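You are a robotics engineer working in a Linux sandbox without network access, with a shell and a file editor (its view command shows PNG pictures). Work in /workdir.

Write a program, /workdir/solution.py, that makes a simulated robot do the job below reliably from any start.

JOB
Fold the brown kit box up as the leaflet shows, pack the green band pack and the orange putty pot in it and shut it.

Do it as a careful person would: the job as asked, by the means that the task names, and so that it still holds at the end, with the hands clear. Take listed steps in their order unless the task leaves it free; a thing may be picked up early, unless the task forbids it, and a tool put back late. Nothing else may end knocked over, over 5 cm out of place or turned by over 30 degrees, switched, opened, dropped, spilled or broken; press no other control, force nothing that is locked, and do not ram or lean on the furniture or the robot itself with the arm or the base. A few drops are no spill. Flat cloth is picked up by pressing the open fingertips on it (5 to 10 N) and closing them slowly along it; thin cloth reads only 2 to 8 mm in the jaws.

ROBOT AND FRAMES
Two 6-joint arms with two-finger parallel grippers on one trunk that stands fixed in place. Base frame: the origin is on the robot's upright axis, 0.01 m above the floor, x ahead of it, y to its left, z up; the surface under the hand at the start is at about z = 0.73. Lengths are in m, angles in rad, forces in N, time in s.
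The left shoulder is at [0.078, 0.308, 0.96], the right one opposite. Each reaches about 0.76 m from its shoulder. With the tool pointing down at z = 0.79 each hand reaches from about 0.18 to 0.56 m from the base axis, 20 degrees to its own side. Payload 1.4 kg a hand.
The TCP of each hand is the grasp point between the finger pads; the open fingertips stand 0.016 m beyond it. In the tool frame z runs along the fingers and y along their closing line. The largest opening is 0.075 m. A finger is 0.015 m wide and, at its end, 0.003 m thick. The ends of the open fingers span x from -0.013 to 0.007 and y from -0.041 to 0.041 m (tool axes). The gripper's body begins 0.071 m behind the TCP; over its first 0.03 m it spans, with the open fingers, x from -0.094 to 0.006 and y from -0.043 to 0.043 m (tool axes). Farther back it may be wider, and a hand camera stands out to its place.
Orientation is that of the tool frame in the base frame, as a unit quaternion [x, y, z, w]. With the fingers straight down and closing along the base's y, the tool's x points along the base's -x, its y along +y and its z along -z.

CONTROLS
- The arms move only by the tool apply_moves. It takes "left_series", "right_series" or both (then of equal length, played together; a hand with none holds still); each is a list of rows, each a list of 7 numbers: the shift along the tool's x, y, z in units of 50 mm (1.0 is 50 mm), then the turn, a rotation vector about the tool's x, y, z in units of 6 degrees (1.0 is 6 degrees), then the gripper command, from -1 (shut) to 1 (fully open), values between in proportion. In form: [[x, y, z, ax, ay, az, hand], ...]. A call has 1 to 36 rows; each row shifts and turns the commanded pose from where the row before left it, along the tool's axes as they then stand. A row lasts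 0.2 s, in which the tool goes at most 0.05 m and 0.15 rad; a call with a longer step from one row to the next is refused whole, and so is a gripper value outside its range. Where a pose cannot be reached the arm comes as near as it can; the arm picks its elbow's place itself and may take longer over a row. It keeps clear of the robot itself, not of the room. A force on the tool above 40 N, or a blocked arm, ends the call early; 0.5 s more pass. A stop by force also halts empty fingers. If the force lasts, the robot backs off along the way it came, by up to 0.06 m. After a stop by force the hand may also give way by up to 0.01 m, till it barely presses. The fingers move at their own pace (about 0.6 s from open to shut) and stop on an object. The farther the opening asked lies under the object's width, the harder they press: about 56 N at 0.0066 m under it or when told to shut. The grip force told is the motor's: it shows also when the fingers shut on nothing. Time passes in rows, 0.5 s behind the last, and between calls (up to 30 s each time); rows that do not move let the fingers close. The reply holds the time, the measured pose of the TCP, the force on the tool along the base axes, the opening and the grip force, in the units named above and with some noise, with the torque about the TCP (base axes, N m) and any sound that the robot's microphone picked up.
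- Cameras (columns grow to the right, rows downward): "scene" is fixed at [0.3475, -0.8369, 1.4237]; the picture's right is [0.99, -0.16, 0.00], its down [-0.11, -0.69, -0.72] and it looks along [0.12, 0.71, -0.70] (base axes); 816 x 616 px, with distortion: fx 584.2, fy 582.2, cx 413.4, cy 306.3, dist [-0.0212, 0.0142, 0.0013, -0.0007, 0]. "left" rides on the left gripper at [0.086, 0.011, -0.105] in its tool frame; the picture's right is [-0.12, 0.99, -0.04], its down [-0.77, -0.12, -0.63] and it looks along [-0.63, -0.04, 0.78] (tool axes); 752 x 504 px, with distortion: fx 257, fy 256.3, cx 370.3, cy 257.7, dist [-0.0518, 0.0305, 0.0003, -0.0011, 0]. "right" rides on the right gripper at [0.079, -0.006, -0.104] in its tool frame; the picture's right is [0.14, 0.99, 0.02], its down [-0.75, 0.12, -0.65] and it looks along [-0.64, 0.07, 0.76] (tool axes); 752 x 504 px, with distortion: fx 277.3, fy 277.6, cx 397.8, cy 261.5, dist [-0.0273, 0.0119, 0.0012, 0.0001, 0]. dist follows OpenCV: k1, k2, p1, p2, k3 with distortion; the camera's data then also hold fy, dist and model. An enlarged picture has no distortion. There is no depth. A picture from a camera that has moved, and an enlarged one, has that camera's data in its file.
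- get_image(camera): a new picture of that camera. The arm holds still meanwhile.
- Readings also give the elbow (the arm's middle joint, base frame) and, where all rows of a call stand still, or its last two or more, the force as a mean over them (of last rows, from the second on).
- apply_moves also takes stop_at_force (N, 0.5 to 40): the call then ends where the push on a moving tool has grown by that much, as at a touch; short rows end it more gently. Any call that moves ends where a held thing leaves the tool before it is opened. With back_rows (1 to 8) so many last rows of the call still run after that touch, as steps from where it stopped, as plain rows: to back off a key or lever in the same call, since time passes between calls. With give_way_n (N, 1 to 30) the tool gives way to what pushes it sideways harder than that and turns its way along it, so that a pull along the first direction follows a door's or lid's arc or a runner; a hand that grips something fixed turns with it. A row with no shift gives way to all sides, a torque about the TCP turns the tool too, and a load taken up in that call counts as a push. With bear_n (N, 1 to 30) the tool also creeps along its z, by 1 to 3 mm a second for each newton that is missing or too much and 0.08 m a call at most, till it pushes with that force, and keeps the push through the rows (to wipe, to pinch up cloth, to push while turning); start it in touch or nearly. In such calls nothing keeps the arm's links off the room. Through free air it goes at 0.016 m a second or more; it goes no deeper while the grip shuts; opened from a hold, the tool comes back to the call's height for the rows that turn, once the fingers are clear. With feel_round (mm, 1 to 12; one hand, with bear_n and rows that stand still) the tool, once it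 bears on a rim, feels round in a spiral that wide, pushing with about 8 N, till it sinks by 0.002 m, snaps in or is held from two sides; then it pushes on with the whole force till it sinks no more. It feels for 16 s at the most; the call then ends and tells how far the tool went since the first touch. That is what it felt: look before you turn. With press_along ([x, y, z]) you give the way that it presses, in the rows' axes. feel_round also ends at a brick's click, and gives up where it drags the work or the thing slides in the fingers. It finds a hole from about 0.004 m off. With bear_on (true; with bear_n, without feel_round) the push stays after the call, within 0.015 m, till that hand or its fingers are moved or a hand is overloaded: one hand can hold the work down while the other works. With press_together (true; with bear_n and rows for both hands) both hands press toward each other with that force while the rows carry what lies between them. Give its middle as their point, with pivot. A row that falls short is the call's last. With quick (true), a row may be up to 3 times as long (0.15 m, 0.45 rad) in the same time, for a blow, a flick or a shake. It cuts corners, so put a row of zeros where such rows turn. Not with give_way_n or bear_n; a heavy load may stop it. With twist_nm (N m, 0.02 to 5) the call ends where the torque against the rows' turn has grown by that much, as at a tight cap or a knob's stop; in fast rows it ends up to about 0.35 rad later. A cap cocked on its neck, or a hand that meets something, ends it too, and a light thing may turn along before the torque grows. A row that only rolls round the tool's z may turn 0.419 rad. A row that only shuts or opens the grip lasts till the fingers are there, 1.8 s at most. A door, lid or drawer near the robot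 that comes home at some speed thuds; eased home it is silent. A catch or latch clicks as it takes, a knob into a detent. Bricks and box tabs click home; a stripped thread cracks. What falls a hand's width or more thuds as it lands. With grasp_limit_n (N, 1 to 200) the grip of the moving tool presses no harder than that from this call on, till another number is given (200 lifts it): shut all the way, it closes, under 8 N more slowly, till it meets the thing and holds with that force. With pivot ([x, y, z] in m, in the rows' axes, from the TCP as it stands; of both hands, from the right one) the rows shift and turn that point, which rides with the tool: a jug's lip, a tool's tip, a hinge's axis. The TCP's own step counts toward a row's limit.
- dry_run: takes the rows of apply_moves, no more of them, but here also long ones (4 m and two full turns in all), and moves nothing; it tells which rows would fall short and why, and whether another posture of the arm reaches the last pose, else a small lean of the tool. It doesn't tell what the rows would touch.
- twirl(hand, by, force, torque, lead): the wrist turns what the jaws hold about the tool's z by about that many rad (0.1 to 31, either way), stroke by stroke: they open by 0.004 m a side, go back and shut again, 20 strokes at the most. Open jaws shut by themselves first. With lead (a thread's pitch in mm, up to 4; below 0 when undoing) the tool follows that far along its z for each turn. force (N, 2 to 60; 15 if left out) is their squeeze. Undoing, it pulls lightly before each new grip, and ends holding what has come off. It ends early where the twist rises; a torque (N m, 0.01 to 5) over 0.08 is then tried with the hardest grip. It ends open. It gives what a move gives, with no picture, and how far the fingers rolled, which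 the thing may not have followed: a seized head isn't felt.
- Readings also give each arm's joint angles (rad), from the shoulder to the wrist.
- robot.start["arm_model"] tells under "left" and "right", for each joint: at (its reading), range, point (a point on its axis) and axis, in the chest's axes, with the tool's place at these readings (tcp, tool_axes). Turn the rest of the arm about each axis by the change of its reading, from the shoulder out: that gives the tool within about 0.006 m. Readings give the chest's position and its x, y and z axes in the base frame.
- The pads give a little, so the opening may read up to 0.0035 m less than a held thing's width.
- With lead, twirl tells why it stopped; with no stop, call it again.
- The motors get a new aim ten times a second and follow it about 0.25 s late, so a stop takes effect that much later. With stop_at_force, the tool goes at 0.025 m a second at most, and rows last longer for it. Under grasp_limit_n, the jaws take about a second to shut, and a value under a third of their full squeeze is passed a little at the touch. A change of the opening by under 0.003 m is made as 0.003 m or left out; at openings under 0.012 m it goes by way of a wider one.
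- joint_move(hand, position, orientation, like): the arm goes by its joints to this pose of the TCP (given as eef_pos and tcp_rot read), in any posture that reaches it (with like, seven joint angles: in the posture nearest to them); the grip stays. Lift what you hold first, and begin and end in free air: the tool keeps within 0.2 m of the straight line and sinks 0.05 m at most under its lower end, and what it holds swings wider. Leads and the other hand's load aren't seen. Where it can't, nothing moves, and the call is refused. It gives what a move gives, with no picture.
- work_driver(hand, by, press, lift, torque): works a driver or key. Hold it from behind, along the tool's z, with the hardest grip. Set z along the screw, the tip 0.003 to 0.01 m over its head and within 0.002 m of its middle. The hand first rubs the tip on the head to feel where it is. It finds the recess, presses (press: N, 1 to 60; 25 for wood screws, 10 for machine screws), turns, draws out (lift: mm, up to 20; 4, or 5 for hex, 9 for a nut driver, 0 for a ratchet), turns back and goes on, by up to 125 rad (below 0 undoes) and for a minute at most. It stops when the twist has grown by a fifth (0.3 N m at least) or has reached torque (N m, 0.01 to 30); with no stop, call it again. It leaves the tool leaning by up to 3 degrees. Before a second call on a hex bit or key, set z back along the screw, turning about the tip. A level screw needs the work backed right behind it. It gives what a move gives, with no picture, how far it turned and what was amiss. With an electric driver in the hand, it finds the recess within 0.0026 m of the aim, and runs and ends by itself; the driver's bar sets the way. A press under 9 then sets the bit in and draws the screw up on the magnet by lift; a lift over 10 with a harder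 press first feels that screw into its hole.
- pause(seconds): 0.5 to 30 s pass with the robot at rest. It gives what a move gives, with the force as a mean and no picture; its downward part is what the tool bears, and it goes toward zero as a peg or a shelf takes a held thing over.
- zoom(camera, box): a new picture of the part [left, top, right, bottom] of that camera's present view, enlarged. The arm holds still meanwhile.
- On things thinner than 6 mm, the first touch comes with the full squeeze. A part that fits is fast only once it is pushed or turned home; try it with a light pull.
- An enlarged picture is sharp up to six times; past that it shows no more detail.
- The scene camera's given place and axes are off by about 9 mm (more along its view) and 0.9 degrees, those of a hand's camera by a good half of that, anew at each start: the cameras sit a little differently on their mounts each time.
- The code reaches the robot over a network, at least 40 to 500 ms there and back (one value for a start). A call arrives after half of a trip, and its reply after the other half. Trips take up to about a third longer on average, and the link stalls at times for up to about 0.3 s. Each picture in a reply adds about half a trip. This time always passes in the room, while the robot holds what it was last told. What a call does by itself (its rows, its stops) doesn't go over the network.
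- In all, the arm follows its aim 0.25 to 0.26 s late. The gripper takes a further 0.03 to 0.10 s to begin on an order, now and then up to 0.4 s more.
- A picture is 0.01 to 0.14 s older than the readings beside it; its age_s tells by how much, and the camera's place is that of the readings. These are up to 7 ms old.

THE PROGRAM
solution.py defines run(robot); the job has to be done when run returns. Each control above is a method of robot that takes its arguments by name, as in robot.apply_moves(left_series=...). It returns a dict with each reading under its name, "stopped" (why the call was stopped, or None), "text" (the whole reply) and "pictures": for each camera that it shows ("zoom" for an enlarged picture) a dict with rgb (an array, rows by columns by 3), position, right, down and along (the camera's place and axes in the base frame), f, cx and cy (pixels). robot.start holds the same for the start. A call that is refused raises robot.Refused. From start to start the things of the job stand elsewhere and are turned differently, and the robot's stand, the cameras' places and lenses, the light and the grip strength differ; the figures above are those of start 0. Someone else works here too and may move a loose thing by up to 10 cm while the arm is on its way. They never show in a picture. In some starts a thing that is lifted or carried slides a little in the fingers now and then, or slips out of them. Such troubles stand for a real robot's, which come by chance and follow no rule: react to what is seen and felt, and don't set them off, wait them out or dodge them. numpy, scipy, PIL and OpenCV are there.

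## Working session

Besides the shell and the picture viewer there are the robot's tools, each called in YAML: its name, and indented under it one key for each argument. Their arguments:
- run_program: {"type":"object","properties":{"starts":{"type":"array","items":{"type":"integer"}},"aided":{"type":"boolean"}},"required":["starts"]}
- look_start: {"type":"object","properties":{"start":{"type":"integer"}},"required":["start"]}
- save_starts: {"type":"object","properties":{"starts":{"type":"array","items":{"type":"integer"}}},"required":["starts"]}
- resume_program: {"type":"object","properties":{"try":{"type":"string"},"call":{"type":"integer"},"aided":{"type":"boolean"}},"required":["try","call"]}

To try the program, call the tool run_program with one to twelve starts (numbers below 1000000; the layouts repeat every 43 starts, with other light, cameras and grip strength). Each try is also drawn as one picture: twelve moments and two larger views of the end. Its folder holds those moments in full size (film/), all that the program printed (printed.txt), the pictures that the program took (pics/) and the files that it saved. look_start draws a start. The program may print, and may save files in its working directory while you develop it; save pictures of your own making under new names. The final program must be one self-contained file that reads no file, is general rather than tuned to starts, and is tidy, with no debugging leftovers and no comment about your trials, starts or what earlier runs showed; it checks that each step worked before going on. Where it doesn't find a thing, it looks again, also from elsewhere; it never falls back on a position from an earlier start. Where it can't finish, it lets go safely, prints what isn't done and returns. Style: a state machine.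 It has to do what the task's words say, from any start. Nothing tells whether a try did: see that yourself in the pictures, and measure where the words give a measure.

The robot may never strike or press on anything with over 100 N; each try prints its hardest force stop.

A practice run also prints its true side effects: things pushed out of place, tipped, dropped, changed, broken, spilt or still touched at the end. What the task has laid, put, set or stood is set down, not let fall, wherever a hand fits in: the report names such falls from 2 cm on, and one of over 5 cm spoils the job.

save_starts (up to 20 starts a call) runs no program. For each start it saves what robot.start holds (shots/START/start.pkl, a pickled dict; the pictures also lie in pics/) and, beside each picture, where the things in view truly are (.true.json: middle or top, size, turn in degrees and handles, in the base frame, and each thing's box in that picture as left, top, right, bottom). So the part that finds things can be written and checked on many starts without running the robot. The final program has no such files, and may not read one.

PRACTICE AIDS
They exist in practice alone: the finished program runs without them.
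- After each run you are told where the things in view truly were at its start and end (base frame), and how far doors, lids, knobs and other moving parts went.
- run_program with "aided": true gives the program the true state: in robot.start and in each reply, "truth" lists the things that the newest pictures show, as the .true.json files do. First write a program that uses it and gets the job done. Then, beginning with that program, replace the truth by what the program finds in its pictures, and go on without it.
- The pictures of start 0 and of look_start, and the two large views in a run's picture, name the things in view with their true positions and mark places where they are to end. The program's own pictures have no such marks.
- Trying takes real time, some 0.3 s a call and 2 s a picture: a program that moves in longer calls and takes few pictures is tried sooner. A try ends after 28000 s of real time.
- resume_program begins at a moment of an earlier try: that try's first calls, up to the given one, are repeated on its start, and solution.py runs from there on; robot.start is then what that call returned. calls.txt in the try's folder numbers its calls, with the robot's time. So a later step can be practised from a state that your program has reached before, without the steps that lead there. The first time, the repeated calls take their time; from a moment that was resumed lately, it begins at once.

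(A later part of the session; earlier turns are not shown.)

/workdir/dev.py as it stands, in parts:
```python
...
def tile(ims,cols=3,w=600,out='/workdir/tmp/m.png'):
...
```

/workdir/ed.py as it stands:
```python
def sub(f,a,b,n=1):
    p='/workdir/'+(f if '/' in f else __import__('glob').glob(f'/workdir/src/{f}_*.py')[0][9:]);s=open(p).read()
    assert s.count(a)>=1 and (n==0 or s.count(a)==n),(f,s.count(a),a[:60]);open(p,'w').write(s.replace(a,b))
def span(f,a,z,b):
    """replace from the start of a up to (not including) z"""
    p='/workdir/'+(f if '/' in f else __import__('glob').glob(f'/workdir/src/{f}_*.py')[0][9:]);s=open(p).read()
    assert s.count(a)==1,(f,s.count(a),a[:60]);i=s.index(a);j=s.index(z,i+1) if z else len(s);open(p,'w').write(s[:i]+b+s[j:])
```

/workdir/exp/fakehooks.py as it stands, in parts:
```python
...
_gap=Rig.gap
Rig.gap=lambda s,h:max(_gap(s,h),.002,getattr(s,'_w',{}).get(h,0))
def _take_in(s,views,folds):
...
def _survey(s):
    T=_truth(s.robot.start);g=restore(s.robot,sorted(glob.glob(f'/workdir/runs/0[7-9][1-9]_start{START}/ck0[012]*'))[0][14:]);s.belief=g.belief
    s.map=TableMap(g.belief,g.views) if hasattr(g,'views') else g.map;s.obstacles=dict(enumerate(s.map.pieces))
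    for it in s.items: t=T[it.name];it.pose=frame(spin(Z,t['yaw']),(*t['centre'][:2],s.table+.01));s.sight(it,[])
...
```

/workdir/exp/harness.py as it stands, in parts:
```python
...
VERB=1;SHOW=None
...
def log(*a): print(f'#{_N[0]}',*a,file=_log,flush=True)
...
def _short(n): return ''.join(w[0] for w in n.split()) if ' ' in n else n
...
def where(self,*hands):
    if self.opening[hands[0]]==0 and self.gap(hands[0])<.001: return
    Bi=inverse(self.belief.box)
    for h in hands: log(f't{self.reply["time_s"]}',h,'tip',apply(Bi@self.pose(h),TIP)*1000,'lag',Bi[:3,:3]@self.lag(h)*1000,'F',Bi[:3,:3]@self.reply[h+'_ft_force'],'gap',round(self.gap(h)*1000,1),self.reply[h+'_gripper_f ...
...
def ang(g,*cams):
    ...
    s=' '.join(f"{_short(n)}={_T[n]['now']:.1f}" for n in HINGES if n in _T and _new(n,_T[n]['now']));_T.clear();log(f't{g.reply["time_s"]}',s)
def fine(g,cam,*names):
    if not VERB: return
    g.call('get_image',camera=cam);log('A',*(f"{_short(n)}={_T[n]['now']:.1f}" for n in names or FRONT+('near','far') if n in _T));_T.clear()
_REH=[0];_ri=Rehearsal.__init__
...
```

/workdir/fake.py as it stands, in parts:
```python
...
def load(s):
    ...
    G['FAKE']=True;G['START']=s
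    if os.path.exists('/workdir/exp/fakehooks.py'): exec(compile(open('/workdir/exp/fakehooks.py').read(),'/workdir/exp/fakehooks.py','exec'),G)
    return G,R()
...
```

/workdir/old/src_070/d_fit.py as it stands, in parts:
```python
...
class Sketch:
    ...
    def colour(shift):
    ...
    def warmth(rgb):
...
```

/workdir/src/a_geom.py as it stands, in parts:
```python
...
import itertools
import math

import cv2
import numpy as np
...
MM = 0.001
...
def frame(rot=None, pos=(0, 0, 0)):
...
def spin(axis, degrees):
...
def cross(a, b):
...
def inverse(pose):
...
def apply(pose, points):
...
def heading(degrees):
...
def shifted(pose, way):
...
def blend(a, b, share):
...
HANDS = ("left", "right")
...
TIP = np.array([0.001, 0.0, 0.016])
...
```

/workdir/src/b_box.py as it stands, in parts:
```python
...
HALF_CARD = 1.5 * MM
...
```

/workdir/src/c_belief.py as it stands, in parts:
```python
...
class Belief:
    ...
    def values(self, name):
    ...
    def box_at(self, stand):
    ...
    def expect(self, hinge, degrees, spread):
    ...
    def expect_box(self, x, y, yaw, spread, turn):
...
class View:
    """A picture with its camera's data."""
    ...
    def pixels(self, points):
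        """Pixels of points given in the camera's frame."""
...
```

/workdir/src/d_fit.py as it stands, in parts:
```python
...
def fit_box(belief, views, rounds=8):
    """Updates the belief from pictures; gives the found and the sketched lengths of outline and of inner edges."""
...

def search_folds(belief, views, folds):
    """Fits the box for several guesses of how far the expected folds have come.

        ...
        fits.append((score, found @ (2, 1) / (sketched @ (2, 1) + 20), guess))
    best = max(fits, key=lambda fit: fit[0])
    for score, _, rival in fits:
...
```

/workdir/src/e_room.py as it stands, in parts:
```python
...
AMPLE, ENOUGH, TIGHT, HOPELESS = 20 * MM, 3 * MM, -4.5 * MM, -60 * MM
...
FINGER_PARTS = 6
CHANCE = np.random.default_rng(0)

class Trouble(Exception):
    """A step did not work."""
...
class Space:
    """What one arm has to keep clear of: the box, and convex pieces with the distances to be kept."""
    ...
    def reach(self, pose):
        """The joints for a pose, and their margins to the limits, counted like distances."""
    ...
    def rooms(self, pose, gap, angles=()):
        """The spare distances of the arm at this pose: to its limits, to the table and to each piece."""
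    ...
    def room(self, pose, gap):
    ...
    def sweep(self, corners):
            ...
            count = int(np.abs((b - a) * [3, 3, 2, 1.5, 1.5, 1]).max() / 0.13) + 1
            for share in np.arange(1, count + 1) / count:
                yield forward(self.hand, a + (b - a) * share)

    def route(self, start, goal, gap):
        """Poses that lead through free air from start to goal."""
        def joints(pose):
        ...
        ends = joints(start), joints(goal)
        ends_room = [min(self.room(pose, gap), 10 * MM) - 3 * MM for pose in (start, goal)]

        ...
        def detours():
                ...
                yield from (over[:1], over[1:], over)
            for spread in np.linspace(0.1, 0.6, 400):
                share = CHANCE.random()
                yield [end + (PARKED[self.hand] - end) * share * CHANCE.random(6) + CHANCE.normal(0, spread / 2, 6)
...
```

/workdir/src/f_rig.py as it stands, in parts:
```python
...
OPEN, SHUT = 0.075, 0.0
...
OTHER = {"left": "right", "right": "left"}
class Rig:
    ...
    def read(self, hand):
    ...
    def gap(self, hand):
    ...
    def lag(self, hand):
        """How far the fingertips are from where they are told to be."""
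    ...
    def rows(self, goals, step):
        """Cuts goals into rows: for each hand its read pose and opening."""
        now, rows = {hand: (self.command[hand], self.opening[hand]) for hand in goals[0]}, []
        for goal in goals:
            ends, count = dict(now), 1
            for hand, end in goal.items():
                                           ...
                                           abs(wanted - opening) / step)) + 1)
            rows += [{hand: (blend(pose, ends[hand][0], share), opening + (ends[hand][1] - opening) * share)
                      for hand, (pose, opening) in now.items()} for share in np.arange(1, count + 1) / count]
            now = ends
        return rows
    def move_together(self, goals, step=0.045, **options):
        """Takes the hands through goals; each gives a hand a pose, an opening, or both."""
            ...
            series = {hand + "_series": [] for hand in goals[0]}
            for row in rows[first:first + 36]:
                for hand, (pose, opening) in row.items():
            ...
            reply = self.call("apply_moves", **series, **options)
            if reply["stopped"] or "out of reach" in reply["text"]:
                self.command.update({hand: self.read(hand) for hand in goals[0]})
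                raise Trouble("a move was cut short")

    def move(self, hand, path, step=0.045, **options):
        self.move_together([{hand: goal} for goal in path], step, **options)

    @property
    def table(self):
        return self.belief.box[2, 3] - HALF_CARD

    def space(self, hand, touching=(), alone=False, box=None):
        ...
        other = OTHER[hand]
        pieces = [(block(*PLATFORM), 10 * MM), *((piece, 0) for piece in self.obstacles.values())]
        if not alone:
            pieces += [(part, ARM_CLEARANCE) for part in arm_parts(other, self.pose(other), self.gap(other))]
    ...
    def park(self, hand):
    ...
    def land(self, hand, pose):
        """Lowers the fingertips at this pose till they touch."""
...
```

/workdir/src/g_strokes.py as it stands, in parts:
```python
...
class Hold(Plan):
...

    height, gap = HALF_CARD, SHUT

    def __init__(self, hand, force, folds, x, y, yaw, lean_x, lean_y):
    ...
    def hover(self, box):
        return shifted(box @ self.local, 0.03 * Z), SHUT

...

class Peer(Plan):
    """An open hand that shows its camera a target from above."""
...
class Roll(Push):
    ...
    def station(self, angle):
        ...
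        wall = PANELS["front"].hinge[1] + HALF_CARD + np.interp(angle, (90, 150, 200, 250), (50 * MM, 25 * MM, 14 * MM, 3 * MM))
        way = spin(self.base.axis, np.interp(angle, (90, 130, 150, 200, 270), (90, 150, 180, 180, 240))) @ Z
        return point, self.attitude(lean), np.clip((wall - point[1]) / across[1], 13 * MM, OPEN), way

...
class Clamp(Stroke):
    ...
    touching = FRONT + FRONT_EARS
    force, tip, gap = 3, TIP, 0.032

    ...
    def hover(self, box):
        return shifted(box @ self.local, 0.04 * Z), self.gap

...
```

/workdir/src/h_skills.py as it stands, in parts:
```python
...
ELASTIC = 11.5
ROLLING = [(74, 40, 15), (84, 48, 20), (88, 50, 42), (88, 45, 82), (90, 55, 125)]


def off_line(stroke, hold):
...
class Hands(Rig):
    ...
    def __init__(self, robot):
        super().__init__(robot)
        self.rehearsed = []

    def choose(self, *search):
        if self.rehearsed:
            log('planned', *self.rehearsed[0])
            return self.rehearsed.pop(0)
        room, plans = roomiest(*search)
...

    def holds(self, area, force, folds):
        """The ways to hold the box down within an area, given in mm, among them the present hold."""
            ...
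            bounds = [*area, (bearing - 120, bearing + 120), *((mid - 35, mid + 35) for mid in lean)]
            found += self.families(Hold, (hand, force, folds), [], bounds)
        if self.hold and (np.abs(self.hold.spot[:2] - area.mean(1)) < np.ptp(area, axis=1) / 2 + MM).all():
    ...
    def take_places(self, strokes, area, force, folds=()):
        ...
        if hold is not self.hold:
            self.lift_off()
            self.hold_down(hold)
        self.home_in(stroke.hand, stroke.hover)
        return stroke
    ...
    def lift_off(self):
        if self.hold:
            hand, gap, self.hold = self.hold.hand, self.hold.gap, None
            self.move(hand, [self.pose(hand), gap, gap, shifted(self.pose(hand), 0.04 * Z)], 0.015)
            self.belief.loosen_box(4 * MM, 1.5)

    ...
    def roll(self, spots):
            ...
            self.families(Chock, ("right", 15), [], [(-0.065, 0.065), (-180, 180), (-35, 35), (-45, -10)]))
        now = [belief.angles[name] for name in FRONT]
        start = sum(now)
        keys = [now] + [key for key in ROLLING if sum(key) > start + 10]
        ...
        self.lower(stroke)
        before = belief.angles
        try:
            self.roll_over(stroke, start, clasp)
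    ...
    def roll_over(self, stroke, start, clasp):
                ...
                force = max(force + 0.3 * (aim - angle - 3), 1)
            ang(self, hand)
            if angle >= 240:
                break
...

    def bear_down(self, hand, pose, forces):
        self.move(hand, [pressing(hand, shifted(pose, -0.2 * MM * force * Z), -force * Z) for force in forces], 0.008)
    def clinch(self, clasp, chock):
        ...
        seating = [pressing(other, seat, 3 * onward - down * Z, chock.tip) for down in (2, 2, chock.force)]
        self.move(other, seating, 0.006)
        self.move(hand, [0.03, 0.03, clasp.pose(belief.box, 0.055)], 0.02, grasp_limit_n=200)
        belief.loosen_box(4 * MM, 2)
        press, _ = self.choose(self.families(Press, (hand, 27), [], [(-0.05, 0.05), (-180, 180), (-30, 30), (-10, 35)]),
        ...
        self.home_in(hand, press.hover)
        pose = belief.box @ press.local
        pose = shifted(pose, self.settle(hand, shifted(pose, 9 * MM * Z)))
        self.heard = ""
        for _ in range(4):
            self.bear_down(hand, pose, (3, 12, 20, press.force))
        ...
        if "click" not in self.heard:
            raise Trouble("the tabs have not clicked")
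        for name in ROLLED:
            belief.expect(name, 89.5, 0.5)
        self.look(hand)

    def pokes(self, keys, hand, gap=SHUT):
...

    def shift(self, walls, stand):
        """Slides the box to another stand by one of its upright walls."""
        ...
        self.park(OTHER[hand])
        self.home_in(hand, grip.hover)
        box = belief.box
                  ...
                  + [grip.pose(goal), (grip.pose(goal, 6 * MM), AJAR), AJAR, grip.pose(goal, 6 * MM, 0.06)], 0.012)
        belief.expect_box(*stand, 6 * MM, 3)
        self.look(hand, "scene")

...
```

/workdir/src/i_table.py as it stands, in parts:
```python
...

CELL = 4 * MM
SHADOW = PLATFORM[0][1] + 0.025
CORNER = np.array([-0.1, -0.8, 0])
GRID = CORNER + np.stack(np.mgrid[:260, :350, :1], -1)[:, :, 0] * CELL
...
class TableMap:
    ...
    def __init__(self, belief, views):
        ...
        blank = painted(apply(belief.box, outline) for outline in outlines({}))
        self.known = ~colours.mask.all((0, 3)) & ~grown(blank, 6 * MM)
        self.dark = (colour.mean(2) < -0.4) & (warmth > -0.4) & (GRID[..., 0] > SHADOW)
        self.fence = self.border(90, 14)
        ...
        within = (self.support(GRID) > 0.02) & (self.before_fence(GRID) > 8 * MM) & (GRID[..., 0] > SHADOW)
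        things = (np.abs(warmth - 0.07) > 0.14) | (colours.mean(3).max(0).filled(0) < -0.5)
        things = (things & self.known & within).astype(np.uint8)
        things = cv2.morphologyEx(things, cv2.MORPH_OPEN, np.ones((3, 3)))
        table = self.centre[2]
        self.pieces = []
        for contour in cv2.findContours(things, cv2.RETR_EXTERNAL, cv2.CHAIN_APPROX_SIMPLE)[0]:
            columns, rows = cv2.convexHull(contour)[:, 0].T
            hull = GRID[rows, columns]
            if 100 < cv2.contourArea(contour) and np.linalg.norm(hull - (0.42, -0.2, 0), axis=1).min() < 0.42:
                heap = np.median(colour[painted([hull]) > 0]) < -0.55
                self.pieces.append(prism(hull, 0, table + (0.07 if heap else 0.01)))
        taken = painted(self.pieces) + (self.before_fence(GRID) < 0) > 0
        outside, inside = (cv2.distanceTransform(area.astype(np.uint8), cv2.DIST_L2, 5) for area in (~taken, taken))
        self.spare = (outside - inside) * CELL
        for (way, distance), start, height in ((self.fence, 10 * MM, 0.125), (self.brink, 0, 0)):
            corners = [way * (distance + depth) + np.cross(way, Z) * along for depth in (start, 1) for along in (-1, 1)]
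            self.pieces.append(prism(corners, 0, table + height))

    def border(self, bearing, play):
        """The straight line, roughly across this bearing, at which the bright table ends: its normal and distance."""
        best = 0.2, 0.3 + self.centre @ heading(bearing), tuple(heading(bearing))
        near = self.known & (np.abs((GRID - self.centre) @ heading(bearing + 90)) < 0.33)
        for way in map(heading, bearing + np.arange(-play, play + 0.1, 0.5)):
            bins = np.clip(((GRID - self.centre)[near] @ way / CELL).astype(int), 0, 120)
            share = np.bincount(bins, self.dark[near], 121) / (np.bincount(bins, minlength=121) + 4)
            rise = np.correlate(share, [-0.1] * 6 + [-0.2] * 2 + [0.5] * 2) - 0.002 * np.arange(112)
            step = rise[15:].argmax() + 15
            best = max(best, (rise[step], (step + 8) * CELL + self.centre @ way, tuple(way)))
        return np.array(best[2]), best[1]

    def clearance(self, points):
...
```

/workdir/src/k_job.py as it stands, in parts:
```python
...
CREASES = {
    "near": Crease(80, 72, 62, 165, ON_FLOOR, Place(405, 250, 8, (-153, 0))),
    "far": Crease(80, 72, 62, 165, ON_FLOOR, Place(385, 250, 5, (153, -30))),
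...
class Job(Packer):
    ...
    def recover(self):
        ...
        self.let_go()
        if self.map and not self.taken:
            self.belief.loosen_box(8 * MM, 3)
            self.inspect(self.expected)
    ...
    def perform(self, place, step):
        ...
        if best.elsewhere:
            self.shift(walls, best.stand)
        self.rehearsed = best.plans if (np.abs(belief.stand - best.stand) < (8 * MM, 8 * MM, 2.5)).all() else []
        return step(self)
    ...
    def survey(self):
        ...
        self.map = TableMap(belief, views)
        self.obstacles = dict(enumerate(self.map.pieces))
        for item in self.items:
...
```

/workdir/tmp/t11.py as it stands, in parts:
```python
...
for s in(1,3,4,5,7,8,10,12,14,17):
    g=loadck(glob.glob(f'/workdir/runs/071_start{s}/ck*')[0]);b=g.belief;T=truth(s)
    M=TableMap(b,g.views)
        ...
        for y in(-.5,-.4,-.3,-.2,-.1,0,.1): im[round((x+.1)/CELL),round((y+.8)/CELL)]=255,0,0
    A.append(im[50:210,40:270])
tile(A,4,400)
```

```bash
cd /workdir && python3 - <<'E'
from ed import *
sub('a','import math\n','import math\nimport re\n')
sub('f','''        """Cuts goals into rows: for each hand its read pose and opening."""''','''        """Cuts goals into rows: the goal's number, and for each hand its read pose and opening."""''')
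sub('f','        for goal in goals:\n            ends,','        for number, goal in enumerate(goals):\n            ends,')
span('f','            rows += [{hand: (blend','            now = ends','''            for share in np.arange(1, count + 1) / count:
                rows.append((number, {hand: (blend(pose, ends[hand][0], share), opening + (ends[hand][1] - opening) * share)
                                      for hand, (pose, opening) in now.items()}))
''')
sub('f','for row in rows[first:first + 36]:','for _, row in rows[first:first + 36]:')
span('f','''            if reply["stopped"] or''','    def move(self','''            if reply["stopped"] or "out of reach" in reply["text"]:
                self.command.update({hand: self.read(hand) for hand in goals[0]})
                released = re.search(r"row (\\d+).*left the tool", reply["text"])
                if not released:
                    raise Trouble("a move was cut short")
                number, row = rows[:first + int(released[1])][-1]
                self.opening.update({hand: opening for hand, (_, opening) in row.items()})
                self.move_together(goals[number:], step, **options)
                return

''')
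sub('e','''        ends_room = [''','''        if self.room(goal, gap) < 3 * TIGHT:
            raise Trouble("the %s hand's way is barred" % self.hand)
        ends_room = [''')
sub('h','''        self.lift_off()
        self.home_in("left", clamp.hover)''','''        self.lift_off()
        self.park("right")
        self.home_in("left", clamp.hover)''')
sub('k','Crease(80, 72, 62, 165,','Crease(86, 78, 66, 165,',2)
# roll
span('h','''        now = [belief.angles[name] for name in FRONT]
        start''','    def bear_down','''        now = np.array([belief.angles[name] for name in FRONT])
        taut = np.minimum(now / self.keep + ELASTIC, ROLLING[-1])
        keys = [now, taut] + [np.maximum(taut, key) for key in ROLLING if (key > taut).any()]
        given = [(sum(now), 1), (150, 3), (185, 3), (270, 0)], keys, clasp.hand, clasp.flip, clasp.pitch, clasp.along
        stroke = self.take_places(self.families(Roll, given, [], [(-16, -8)]), spots, 18)
        self.lower(stroke)
        before = belief.angles
        try:
            self.roll_over(stroke, sum(now), np.clip(sum(taut), 150, 185))
            self.pinch(clasp)
            self.clinch(clasp, chock)
        except Trouble:
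            for name in ROLLED:
                belief.expect(name, before[name], 4)
            self.expected = UNROLLED
            raise
        for name in ROLLED:
            belief.expect(name, 89.5, 0.5)
        self.look(clasp.hand)

    def roll_over(self, stroke, start, taut):
        """Takes the inner wall down between the sides; where it jams on the ears, it eases off and tries harder."""
        hand, box = stroke.hand, self.belief.box
        self.work(stroke, [(angle, np.interp(angle, (start, taut), (1, 3))) for angle in np.linspace(start, taut, 9)])
        self.where(hand)
        fine(self,hand,*ROLLED)
        for most in (14, 18, 22, 25):
            angle, force = taut, 3.5
            while angle < 240 and force < most:
                aim = angle + 12
                self.work(stroke, [(aim, force)], 0.008)
                angle, miss = stroke.progress(box, shifted(self.pose(hand), 0.35 * MM * force * Z), self.gap(hand), aim)
                log('drive', round(aim), round(angle), round(force, 1), round(miss * 1000))
                if miss > 16 * MM:
                    raise Trouble("the finger has slipped off the inner wall")
                force = max(force + 0.3 * (aim - angle - 3), 1)
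            fine(self,hand,*ROLLED)
            if angle >= 240:
                return
            self.work(stroke, [(angle, 3), (170, 1), (155, 0), (155, 0)], 0.008)
            self.where(hand)
            taut = 150
        raise Trouble("the inner wall jams")

    def pinch(self, clasp):
        hand = clasp.hand
        for name, value in ROLLED.items():
            self.belief.expect(name, value, 2)
        self.move_together([{hand: (clasp.pose(self.belief.box), 0.012), OTHER[hand]: self.brace(0 * Z)}],
                           0.008, grasp_limit_n=16)
        self.move(hand, [SHUT, SHUT])
        self.where(hand)
        fine(self,hand,*ROLLED)
        if not 4 * MM < self.gap(hand) < 18 * MM or np.linalg.norm(self.lag(hand)) > 15 * MM:
            raise Trouble("the jaws do not hold the rolled wall")

''')
sub('h','''            raise Trouble("the tabs have not clicked")
        for name in ROLLED:
            belief.expect(name, 89.5, 0.5)
        self.look(hand)
''','''            raise Trouble("the tabs have not clicked")
''')
sub('h','''        self.heard = ""
        for _ in range(4):''','''        for _ in range(4):''')
sub('h','''        before = belief.angles
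        try:''','''        before, self.heard = belief.angles, ""
        try:''')
sub('h','''            ang(self, hand)
            eased''','''            self.where(hand, other)
            fine(self,hand,*FRONT)
            eased''')
sub('h','''        self.move(other, seating, 0.006)
        self.move(hand, [0.03''','''        self.move(other, seating, 0.006)
        self.where(other)
        self.move(hand, [0.03''')
sub('h','''        pose = belief.box @ press.local
''','''        fine(self,hand,*FRONT)
        pose = belief.box @ press.local
''')
sub('h','''(90, 55, 125)]
''','''(90, 55, 125)]
UNROLLED = {"front": (13, 27, 41, 54), "rim": (28,), "inner": (12, 30, 48, 66)}
''')
sub('g','''        way = spin(self.base.axis, np.interp(angle, (90, 130, 150, 200, 270), (90, 150, 180, 180, 240))) @ Z
''','''        wall = max(wall, apply(pose, self.base.hinge)[1] + 6 * MM)
        way = spin(self.base.axis, np.clip(min(self.angles(angle)["front"] + 100, 180), angle - 30, 1.5 * angle - 45)) @ Z
''')
# hinge search with alternatives
span('d','def search_folds(','    best = max(fits','''def guesses(before, folds):
    """Angles to be tried, with their unlikeliness: all mixtures of listed angles, or shares of the expected folds."""
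    if any(isinstance(angles, tuple) for angles in folds.values()):
        return [(dict(zip(folds, angles)), 0) for angles in itertools.product(*folds.values())]
    change = sum(abs(angle - before[name]) for name, angle in folds.items())
    return [({name: before[name] + share * (angle - before[name]) for name, angle in folds.items()}, 2 * abs(share - 1))
            for share in (np.linspace(0, 1.4, int(change / 9) + 3) if folds else [1])]


def search_folds(belief, views, folds):
    """Fits the box for several guesses of how far the expected folds have come.

    Gives the best one's score, the share of its edges that was found, and its belief.
    """
    fits = []
    for angles, unlikeliness in guesses(belief.angles, folds):
        guess = copy.deepcopy(belief)
        for name, angle in angles.items():
            guess.expect(name, angle, 7)
        found, sketched = fit_box(guess, views).T
        score = (2 * found - sketched) @ (2, 1) - unlikeliness
        fits.append((score, found @ (2, 1) / (sketched @ (2, 1) + 20), guess))
''')
# pin
sub('g','''class Peer(Plan):''','''class Pin(Hold):
    """Shut fingers keep a cloth that lies on the card from being drawn along."""

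    rise = 0.09


class Peer(Plan):''')
sub('g','    height, gap = HALF_CARD, SHUT\n','    height, gap, rise = HALF_CARD, SHUT, 0.03\n')
sub('g','return shifted(box @ self.local, 0.03 * Z), SHUT','return shifted(box @ self.local, self.rise * Z), SHUT')
sub('g','force, tip, gap = 3, TIP, 0.032','force, tip, gap, rise = 3, TIP, 0.032, 0.04')
sub('g','return shifted(box @ self.local, 0.04 * Z), self.gap','return shifted(box @ self.local, self.rise * Z), self.gap')
sub('h','''            hand, gap, self.hold = self.hold.hand, self.hold.gap, None
            self.move(hand, [self.pose(hand), gap, gap, shifted(self.pose(hand), 0.04 * Z)], 0.015)
''','''            hold, self.hold = self.hold, None
            pose = self.pose(hold.hand)
            self.move(hold.hand, [pose, hold.gap, hold.gap, shifted(pose, (hold.rise + 0.01) * Z)], 0.015)
''')
sub('h','def holds(self, area, force, folds):','def holds(self, area, force, folds, kind=Hold):')
sub('h','self.families(Hold, (hand, force, folds)','self.families(kind, (hand, force, folds)')
span('h','    def shift(self','        self.home_in(hand, grip.hover)','''    def shift(self, walls, stand, cloth=None):
        """Slides the box to another stand by one of its upright walls; a cloth on the card is pinned at this spot."""
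        belief, goal = self.belief, self.belief.box_at(stand)
        self.lift_off()
        grips = self.families(Grip, (), [walls, HANDS, SIGNS], [(-48, 48), (-0.055, 0.055)], [belief.box, goal])
        if cloth is None:
            grip, = self.choose(grips)
            self.park(OTHER[grip.hand])
        else:
            area = apply(inverse(belief.box), cloth)[:2, None] / MM + (-5, 5)
            grip, pin = self.choose(grips, self.holds(area, 6, (), Pin))
            self.park(grip.hand)
            self.travel(pin.hand, *pin.hover(belief.box))
            self.hold, pin.pose = pin, belief.box @ pin.local
            self.land(pin.hand, shifted(pin.pose, 2 * MM * Z))
        hand = grip.hand
''')
sub('h','''        belief.expect_box(*stand, 6 * MM, 3)
''','''        self.lift_off()
        belief.expect_box(*stand, 6 * MM, 3)
''')
sub('g','    rise = 0.09\n','    rise, touching = 0.09, ("cloth",)\n')
sub('f','*((piece, 0) for piece in self.obstacles.values())]','''
                  *((piece, 0) for name, piece in self.obstacles.items() if name[0] not in touching)]''')
sub('f','10 * MM), \n','10 * MM),\n')
span('i','        things = (np.abs(warmth','    def border','''        things = (np.abs(warmth - 0.07) > 0.14) | (colours.mean(3).max(0).filled(0) < -0.5)
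        things = (np.where(self.known, things, warmth < -0.2) & seen & within).astype(np.uint8)
        things = cv2.morphologyEx(things, cv2.MORPH_OPEN, np.ones((3, 3)))
        table = self.centre[2]
        self.pieces, self.cloth = {}, np.zeros((0, 3))
        for number, contour in enumerate(cv2.findContours(things, cv2.RETR_EXTERNAL, cv2.CHAIN_APPROX_NONE)[0]):
            columns, rows = cv2.convexHull(contour)[:, 0].T
            hull = GRID[rows, columns]
            if 100 < cv2.contourArea(contour) and np.linalg.norm(hull - (0.42, -0.2, 0), axis=1).min() < 0.42:
                area = (painted([hull]) > 0) & (things > 0)
                heap = np.median(colour[area]) < -0.55 and np.median(warmth[area]) < -0.3
                self.pieces["cloth" if heap else "flat", number] = prism(hull, 0, table + (0.07 if heap else 0.01))
                if heap:
                    self.cloth = np.vstack([self.cloth, GRID[~grown(~area, CLOTH_BORDER)]])
        taken = painted(self.pieces.values()) + (self.before_fence(GRID) < 0) > 0
        outside, inside = (cv2.distanceTransform(area.astype(np.uint8), cv2.DIST_L2, 5) for area in (~taken, taken))
        self.spare = (outside - inside) * CELL
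        for (way, distance), start, height in ((self.fence, 10 * MM, 0.125), (self.brink, 0, 0)):
            corners = [way * (distance + depth) + np.cross(way, Z) * along for depth in (start, 1) for along in (-1, 1)]
            self.pieces["border", height] = prism(corners, 0, table + height)

    def cloth_on(self, shapes):
        """Where to pin a cloth that reaches these shapes, if one does."""
        distance = cv2.distanceTransform((painted(shapes) == 0).astype(np.uint8), cv2.DIST_L2, 5) * CELL
        distances = distance[tuple(np.round((self.cloth - CORNER)[:, :2] / CELL).astype(int).T)]
        if distances.min(initial=1) > CLOTH_BORDER + 4 * MM:
            return None
        return self.cloth[np.argsort(np.abs(distances - CLOTH_BORDER - 10 * MM))[:30]].mean(0)

''')
sub('i','''        self.known = ~colours.mask.all((0, 3)) & ~grown(blank, 6 * MM)
''','''        seen = ~colours.mask.all((0, 3))
        self.known = seen & ~grown(blank, 6 * MM)
''')
sub('i','CELL = 4 * MM\n','CELL = 4 * MM\nCLOTH_BORDER = 20 * MM\n')
sub('k','dict(enumerate(self.map.pieces))','dict(self.map.pieces)')
sub('exp/fakehooks.py','dict(enumerate(s.map.pieces))','dict(s.map.pieces)')
sub('exp/fakehooks.py','0[7-9][1-9]_start','071_start')
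sub('k','''            self.shift(walls, best.stand)
''','''            cloth = self.map.cloth_on(apply(belief.box, outline) for outline in outlines(belief.angles))
            self.shift(walls, best.stand, None if self.tries["slide"] else cloth)
            self.tries["slide"] += 1
''')
sub('k','''        if self.map and not self.taken:
            self.belief''','''        self.rehearsed = []
        if self.map and not self.taken:
            for hand in HANDS:
                with contextlib.suppress(Trouble):
                    self.park(hand)
            self.belief''')
sub('exp/harness.py','''def fine(g,cam,*names):
    if not VERB: return
''','''def fine(g,cam,*names):
''')
sub('exp/harness.py',"""f"{_short(n)}={_T[n]['now']:.1f}" for n in names or""","""f"{_short(n)}={_T[n]['now']:.0f}" for n in names or""")
sub('exp/harness.py','    if self.opening[hands[0]]==0 and self.gap(hands[0])<.001: return\n','')
E
cat >> tmp/t11.py <<'E'
E
python3 - <<'E'
s=open('/workdir/tmp/t11.py').read()
s=s.replace("    A.append(","    c=M.cloth_on(apply(b.box,o) for o in outlines({}));print(s,list(M.pieces)[:-2],c)\n    if c is not None: cv2.circle(im,(round((c[1]+.8)/CELL),round((c[0]+.1)/CELL)),2,(0,255,0),-1)\n    A.append(").replace("40:270","10:240")
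open('/workdir/tmp/t11.py','w').write(s)
E
rm -f tmp/m.png; python3 tmp/t11.py; python3 - <<'E'
import sys;sys.path.insert(0,'/workdir/tmp')
from top import *
ims=[]
for s in range(20):
    st=pickle.load(open(f'/workdir/shots/{s}/start.pkl','rb'));B=truth(s)['brown kit box'];v=View('scene',st['pictures']['scene'])
    p=v.pixels(apply(inverse(v.read)@frame(spin(Z,B['yaw']-180),B['centre']),(0,-.335,0)))
    ims.append(cv2.getRectSubPix(v.rgb[...,::-1].copy(),(220,160),tuple(map(float,p))))
tile(ims,7,220,'/workdir/tmp/m2.png')
E
```

```text
1 [('flat', 2), ('flat', 3), ('flat', 4), ('flat', 5), ('cloth', 6)] [ 0.34 -0.55  0.  ]
3 [('flat', 2), ('flat', 3), ('flat', 4), ('cloth', 5)] None
4 [('flat', 1), ('flat', 2), ('flat', 3), ('flat', 4), ('cloth', 5)] None
5 [('flat', 5), ('flat', 7), ('cloth', 8)] None
7 [('flat', 3), ('flat', 4), ('flat', 5), ('flat', 6), ('cloth', 7)] [ 0.26 -0.51  0.  ]
8 [('flat', 10), ('flat', 14), ('flat', 15), ('flat', 17), ('cloth', 18)] None
10 [('flat', 5), ('cloth', 6)] [ 0.47 -0.56  0.  ]
12 [('flat', 5), ('cloth', 6)] None
14 [('flat', 1), ('flat', 3), ('flat', 5), ('cloth', 6)] None
17 [('flat', 5), ('flat', 6), ('flat', 7), ('flat', 8), ('cloth', 9), ('cloth', 10)] None
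```

View /workdir/tmp/m.png

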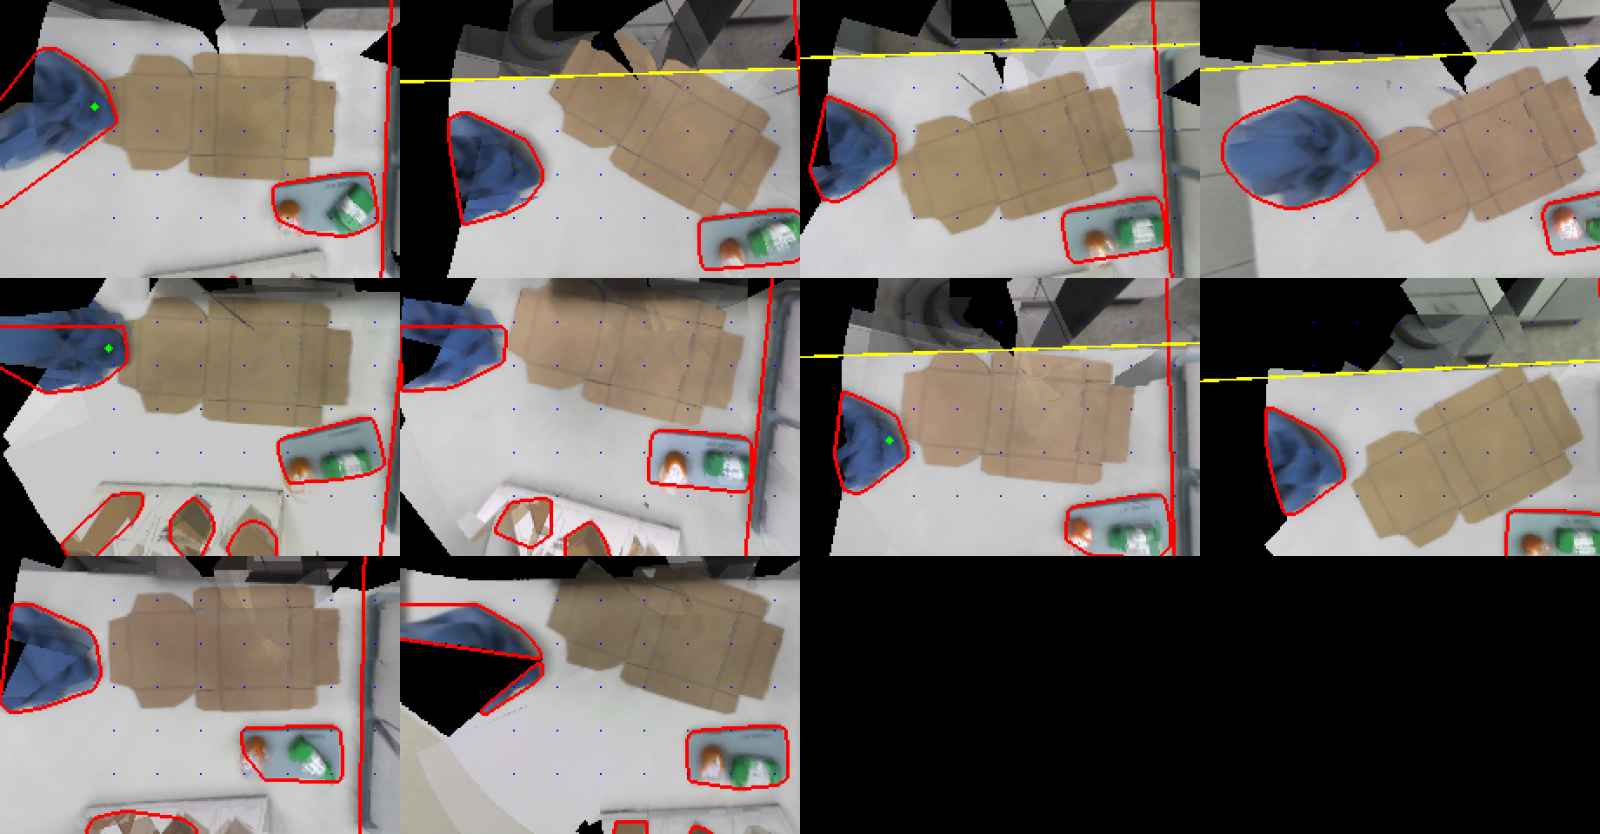

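```bash
cd /workdir && python3 - <<'E'
from ed import *
span('h','        if cloth is None:','        self.home_in(hand, grip.hover)','''        plans = None
        if cloth is not None:
            area = apply(inverse(belief.box), cloth)[:2, None] / MM + (-5, 5)
            with contextlib.suppress(NoRoom):
                plans = self.choose(grips, self.holds(area, 6, (), Pin))
        grip, *pins = plans or self.choose(grips)
        hand = grip.hand
        self.park(OTHER[hand])
        for pin in pins:
            self.park(hand)
            self.travel(pin.hand, *pin.hover(belief.box))
            self.hold, pin.pose = pin, belief.box @ pin.local
            self.land(pin.hand, shifted(pin.pose, 2 * MM * Z))
''')
sub('i','CLOTH_BORDER + 4 * MM:','CLOTH_BORDER + 9 * MM:')
E
echo "VERB=0;UNTIL='ears'" > exp/u.py; ./mk exp/u.py && python3 fake.py 1 7 10 5; grep -h Grip tmp/fake{1,7,10,5}/log.txt | cut -c1-200; ./mk exp/job.py; python3 fake.py 4 12
```

```text
1 cpu17 t168 n81 short0 shifts1 11 5 9 9
7 cpu15 t170 n83 short0 shifts1 8 13 6 6
10 cpu40 t264 n102 short0 shifts1 12 1 3 6 4 5 2
   #51 TROUBLE the left arm finds no free way
   #61 TROUBLE the left arm finds no free way
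   #71 TROUBLE the left arm finds no free way
5 cpu19 t171 n79 short0 shifts1 8 10 3 2
#49 roomiest 9.6 23 Grip left far at-45 f1 p-40 g0 Hold right [  -8. -359.] lean [-2.  0.] x [-0.6 -0.8]
#50 roomiest 11.3 12 Grip left far at-51 f1 p-16 g0 Hold right [  -7. -362.] lean [-1.  2.] x [0.2 1. ]
#43 roomiest 18.6 1 Grip right far at0 f-1 p-1 g0
#47 roomiest 14.5 11 Grip left far at-51 f1 p-13 g0 Hold right [-112. -321.] lean [-0.  2.] x [-0.  1.]
4 cpu60 t521 n215 short0 shifts2 13 11 8 9 13 13 -6 -4 8 14 14 2 4
   run:2741 > main:2748 > run:2439 > recover:2488 > inspect:2496 > _take_in:5 > expect:370 > forget:365 ValueError: setting an array element with a sequence.
   #207 TROUBLE the jaws do not hold the rolled wall
12 cpu35 t415 n188 short0 shifts1 14 8 3 8 12 12 7 13 14 3 3
   run:2741 > main:2748 > run:2439 > recover:2488 > inspect:2496 > _take_in:5 > expect:370 > forget:365 ValueError: setting an array element with a sequence.
   #180 TROUBLE the jaws do not hold the rolled wall
```

```bash
cd /workdir && sed -i 's/max(_gap(s,h),.002,/max(_gap(s,h),.0045,/' exp/fakehooks.py && grep -v TEXT tmp/fake10/log.txt | grep -E "planned|TROUBLE|stand" | cut -c1-150; cat > exp/u.py <<'E'
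VERB=0;UNTIL='ears'
_route=Space.route
def route(s,a,b,gap):
    try: return _route(s,a,b,gap)
    except Trouble:
        for p in(a,b,shifted(b,.03*Z),shifted(b,.06*Z),shifted(b,.1*Z)):
            r=s.rooms(p,gap);print(np.degrees(s.reach(p)[0]),round(r.min()*1000),r.argmin(),np.unravel_index(s.last.argmin(),s.last.shape),s.last.shape)
        raise SystemExit
Space.route=route
E
./mk exp/u.py && python3 fake.py 10
```

```text
#19 stand [ 420. -194.   -6.] 12.4 15
#19 planned Prise right far at-10 f1 p7 g55 Hold left [-65.  11.] lean [-8.  8.] x [-0.6 -0.8]
#30 stand [ 420. -194.   -6.] 1.0 15
#30 planned Push right far at-11 f1 p13 g40 Hold left [-65.  11.] lean [-8.  8.] x [-0.6 -0.8]
#42 stand [ 424. -159.    9.] 3.4 1
#48 planned Prise left near at-0 f-1 p23 g61 Hold right [47. -1.] lean [ -0. -10.] x [0.1 1. ]
#51 TROUBLE the left arm finds no free way
#58 stand [ 424. -159.    9.] 5.8 1
#58 planned Prise left near at-23 f-1 p27 g47 Hold right [ 34. -26.] lean [-2. -1.] x [-0.3  1. ]
#61 TROUBLE the left arm finds no free way
#68 stand [ 424. -159.    9.] 3.5 1
#68 planned Prise left near at-1 f-1 p24 g60 Hold right [44. -9.] lean [ 1. -8.] x [0.2 1. ]
#71 TROUBLE the left arm finds no free way
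#78 stand [ 424. -159.    9.] 5.2 1
#78 planned Prise right near at-12 f-1 p2 g54 Hold left [-9. 44.] lean [ 4. 25.] x [-0.7  0.6]
#90 stand [ 424. -159.    9.] 2.1 1
#90 planned Push right near at5 f-1 p-22 g40 Hold left [-9. 44.] lean [ 4. 25.] x [-0.7  0.6]
10 cpu19 t94 n51 short0 shifts1 12 1 3
```

```bash
cd /workdir && sed -i 's/;print(np.deg/;log("DBG",np.deg/' exp/u.py && ./mk exp/u.py && python3 fake.py 10 && grep DBG tmp/fake10/log.txt
```

```text
10 cpu18 t94 n51 short0 shifts1 12 1 3
#51 DBG [40.1 -2.9 11.5 68.8 -0.  -0. ] 28 3 (np.int64(13), np.int64(15)) (18, 40)
#51 DBG [-64.4  54.8 -22.5  33.3  -0.5  18.2] 8 44 (np.int64(17), np.int64(36)) (18, 40)
#51 DBG [-64.4  52.5 -25.3  38.4  -0.5  18.2] -22 44 (np.int64(17), np.int64(36)) (18, 40)
#51 DBG [-64.4  50.9 -29.3  44.   -0.5  18.2] -47 44 (np.int64(17), np.int64(36)) (18, 40)
#51 DBG [-64.4  50.1 -37.   52.5  -0.5  18.2] -59 44 (np.int64(17), np.int64(36)) (18, 40)
```

```bash
cd /workdir && python3 - <<'E'
from ed import *
sub('e','''            for spread in np.linspace(0.1, 0.6, 400):
''','''            for way, height in itertools.product(ASIDE, (0.02, 0.06, 0.12)):
                out, back = ([joints(shifted(pose, way + up * Z)) for up in (0, height)] for pose in (start, goal))
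                yield from (back[::-1], out, out + back[::-1])
            for spread in np.linspace(0.1, 0.6, 400):
''')
sub('e','CHANCE = ','ASIDE = [heading(bearing) * distance for distance in (0.04, 0.08, 0.13) for bearing in range(0, 360, 45)]\nCHANCE = ')
E
./mk exp/u.py && python3 fake.py 10 14; ./mk exp/job.py; python3 fake.py 4 12
```

```text
10 cpu19 t154 n76 short0 shifts1 12 1 3 6
14 cpu16 t188 n85 short0 shifts1 10 12 10 8
Not done: packing the band pack and the putty pot, and all that follows it (the hands have no room for the next step).
4 cpu102 t893 n361 short0 shifts4 13 11 4 7 9 19 -7 -6 1 14 11 6 -1 7 13 12 3 6 15 6 17 -2 -2 -2 1 12 2 3 3
12 cpu94 t1152 n387 short0 shifts4 14 9 7 10 14 12 7 13 13 6 6 10 11 5 5 7 13 0 15 -2 -2 -2 -6 -6 -5 -6 -6 -6 -6 -5 -6
   #315 roomiest -5.5 78 <sol.Drag object at 0x7fe592c57af0> ['1:-5 p14-flap']
   #324 roomiest -5.5 79 <sol.Drag object at 0x7fe593166120> ['1:-5 p14-flap']
   #332 roomiest -5.3 79 <sol.Drag object at 0x7fe592c57af0> ['1:-5 p14-flap']
   #341 roomiest -5.5 79 <sol.Drag object at 0x7fe5936da6d0> ['1:-5 p14-flap']
   #350 roomiest -5.5 79 <sol.Drag object at 0x7fe5936da6d0> ['1:-5 p14-flap']
   #359 roomiest -5.7 79 <sol.Drag object at 0x7fe5891a04b0> ['1:-6 p14-flap']
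   #368 roomiest -5.5 79 <sol.Drag object at 0x7fe593372900> ['1:-6 p14-flap']
   #377 roomiest -5.4 78 <sol.Drag object at 0x7fe593166120> ['1:-5 p14-flap']
   #386 roomiest -5.9 80 <sol.Drag object at 0x7fe592d58210> ['1:-6 p14-flap']
```

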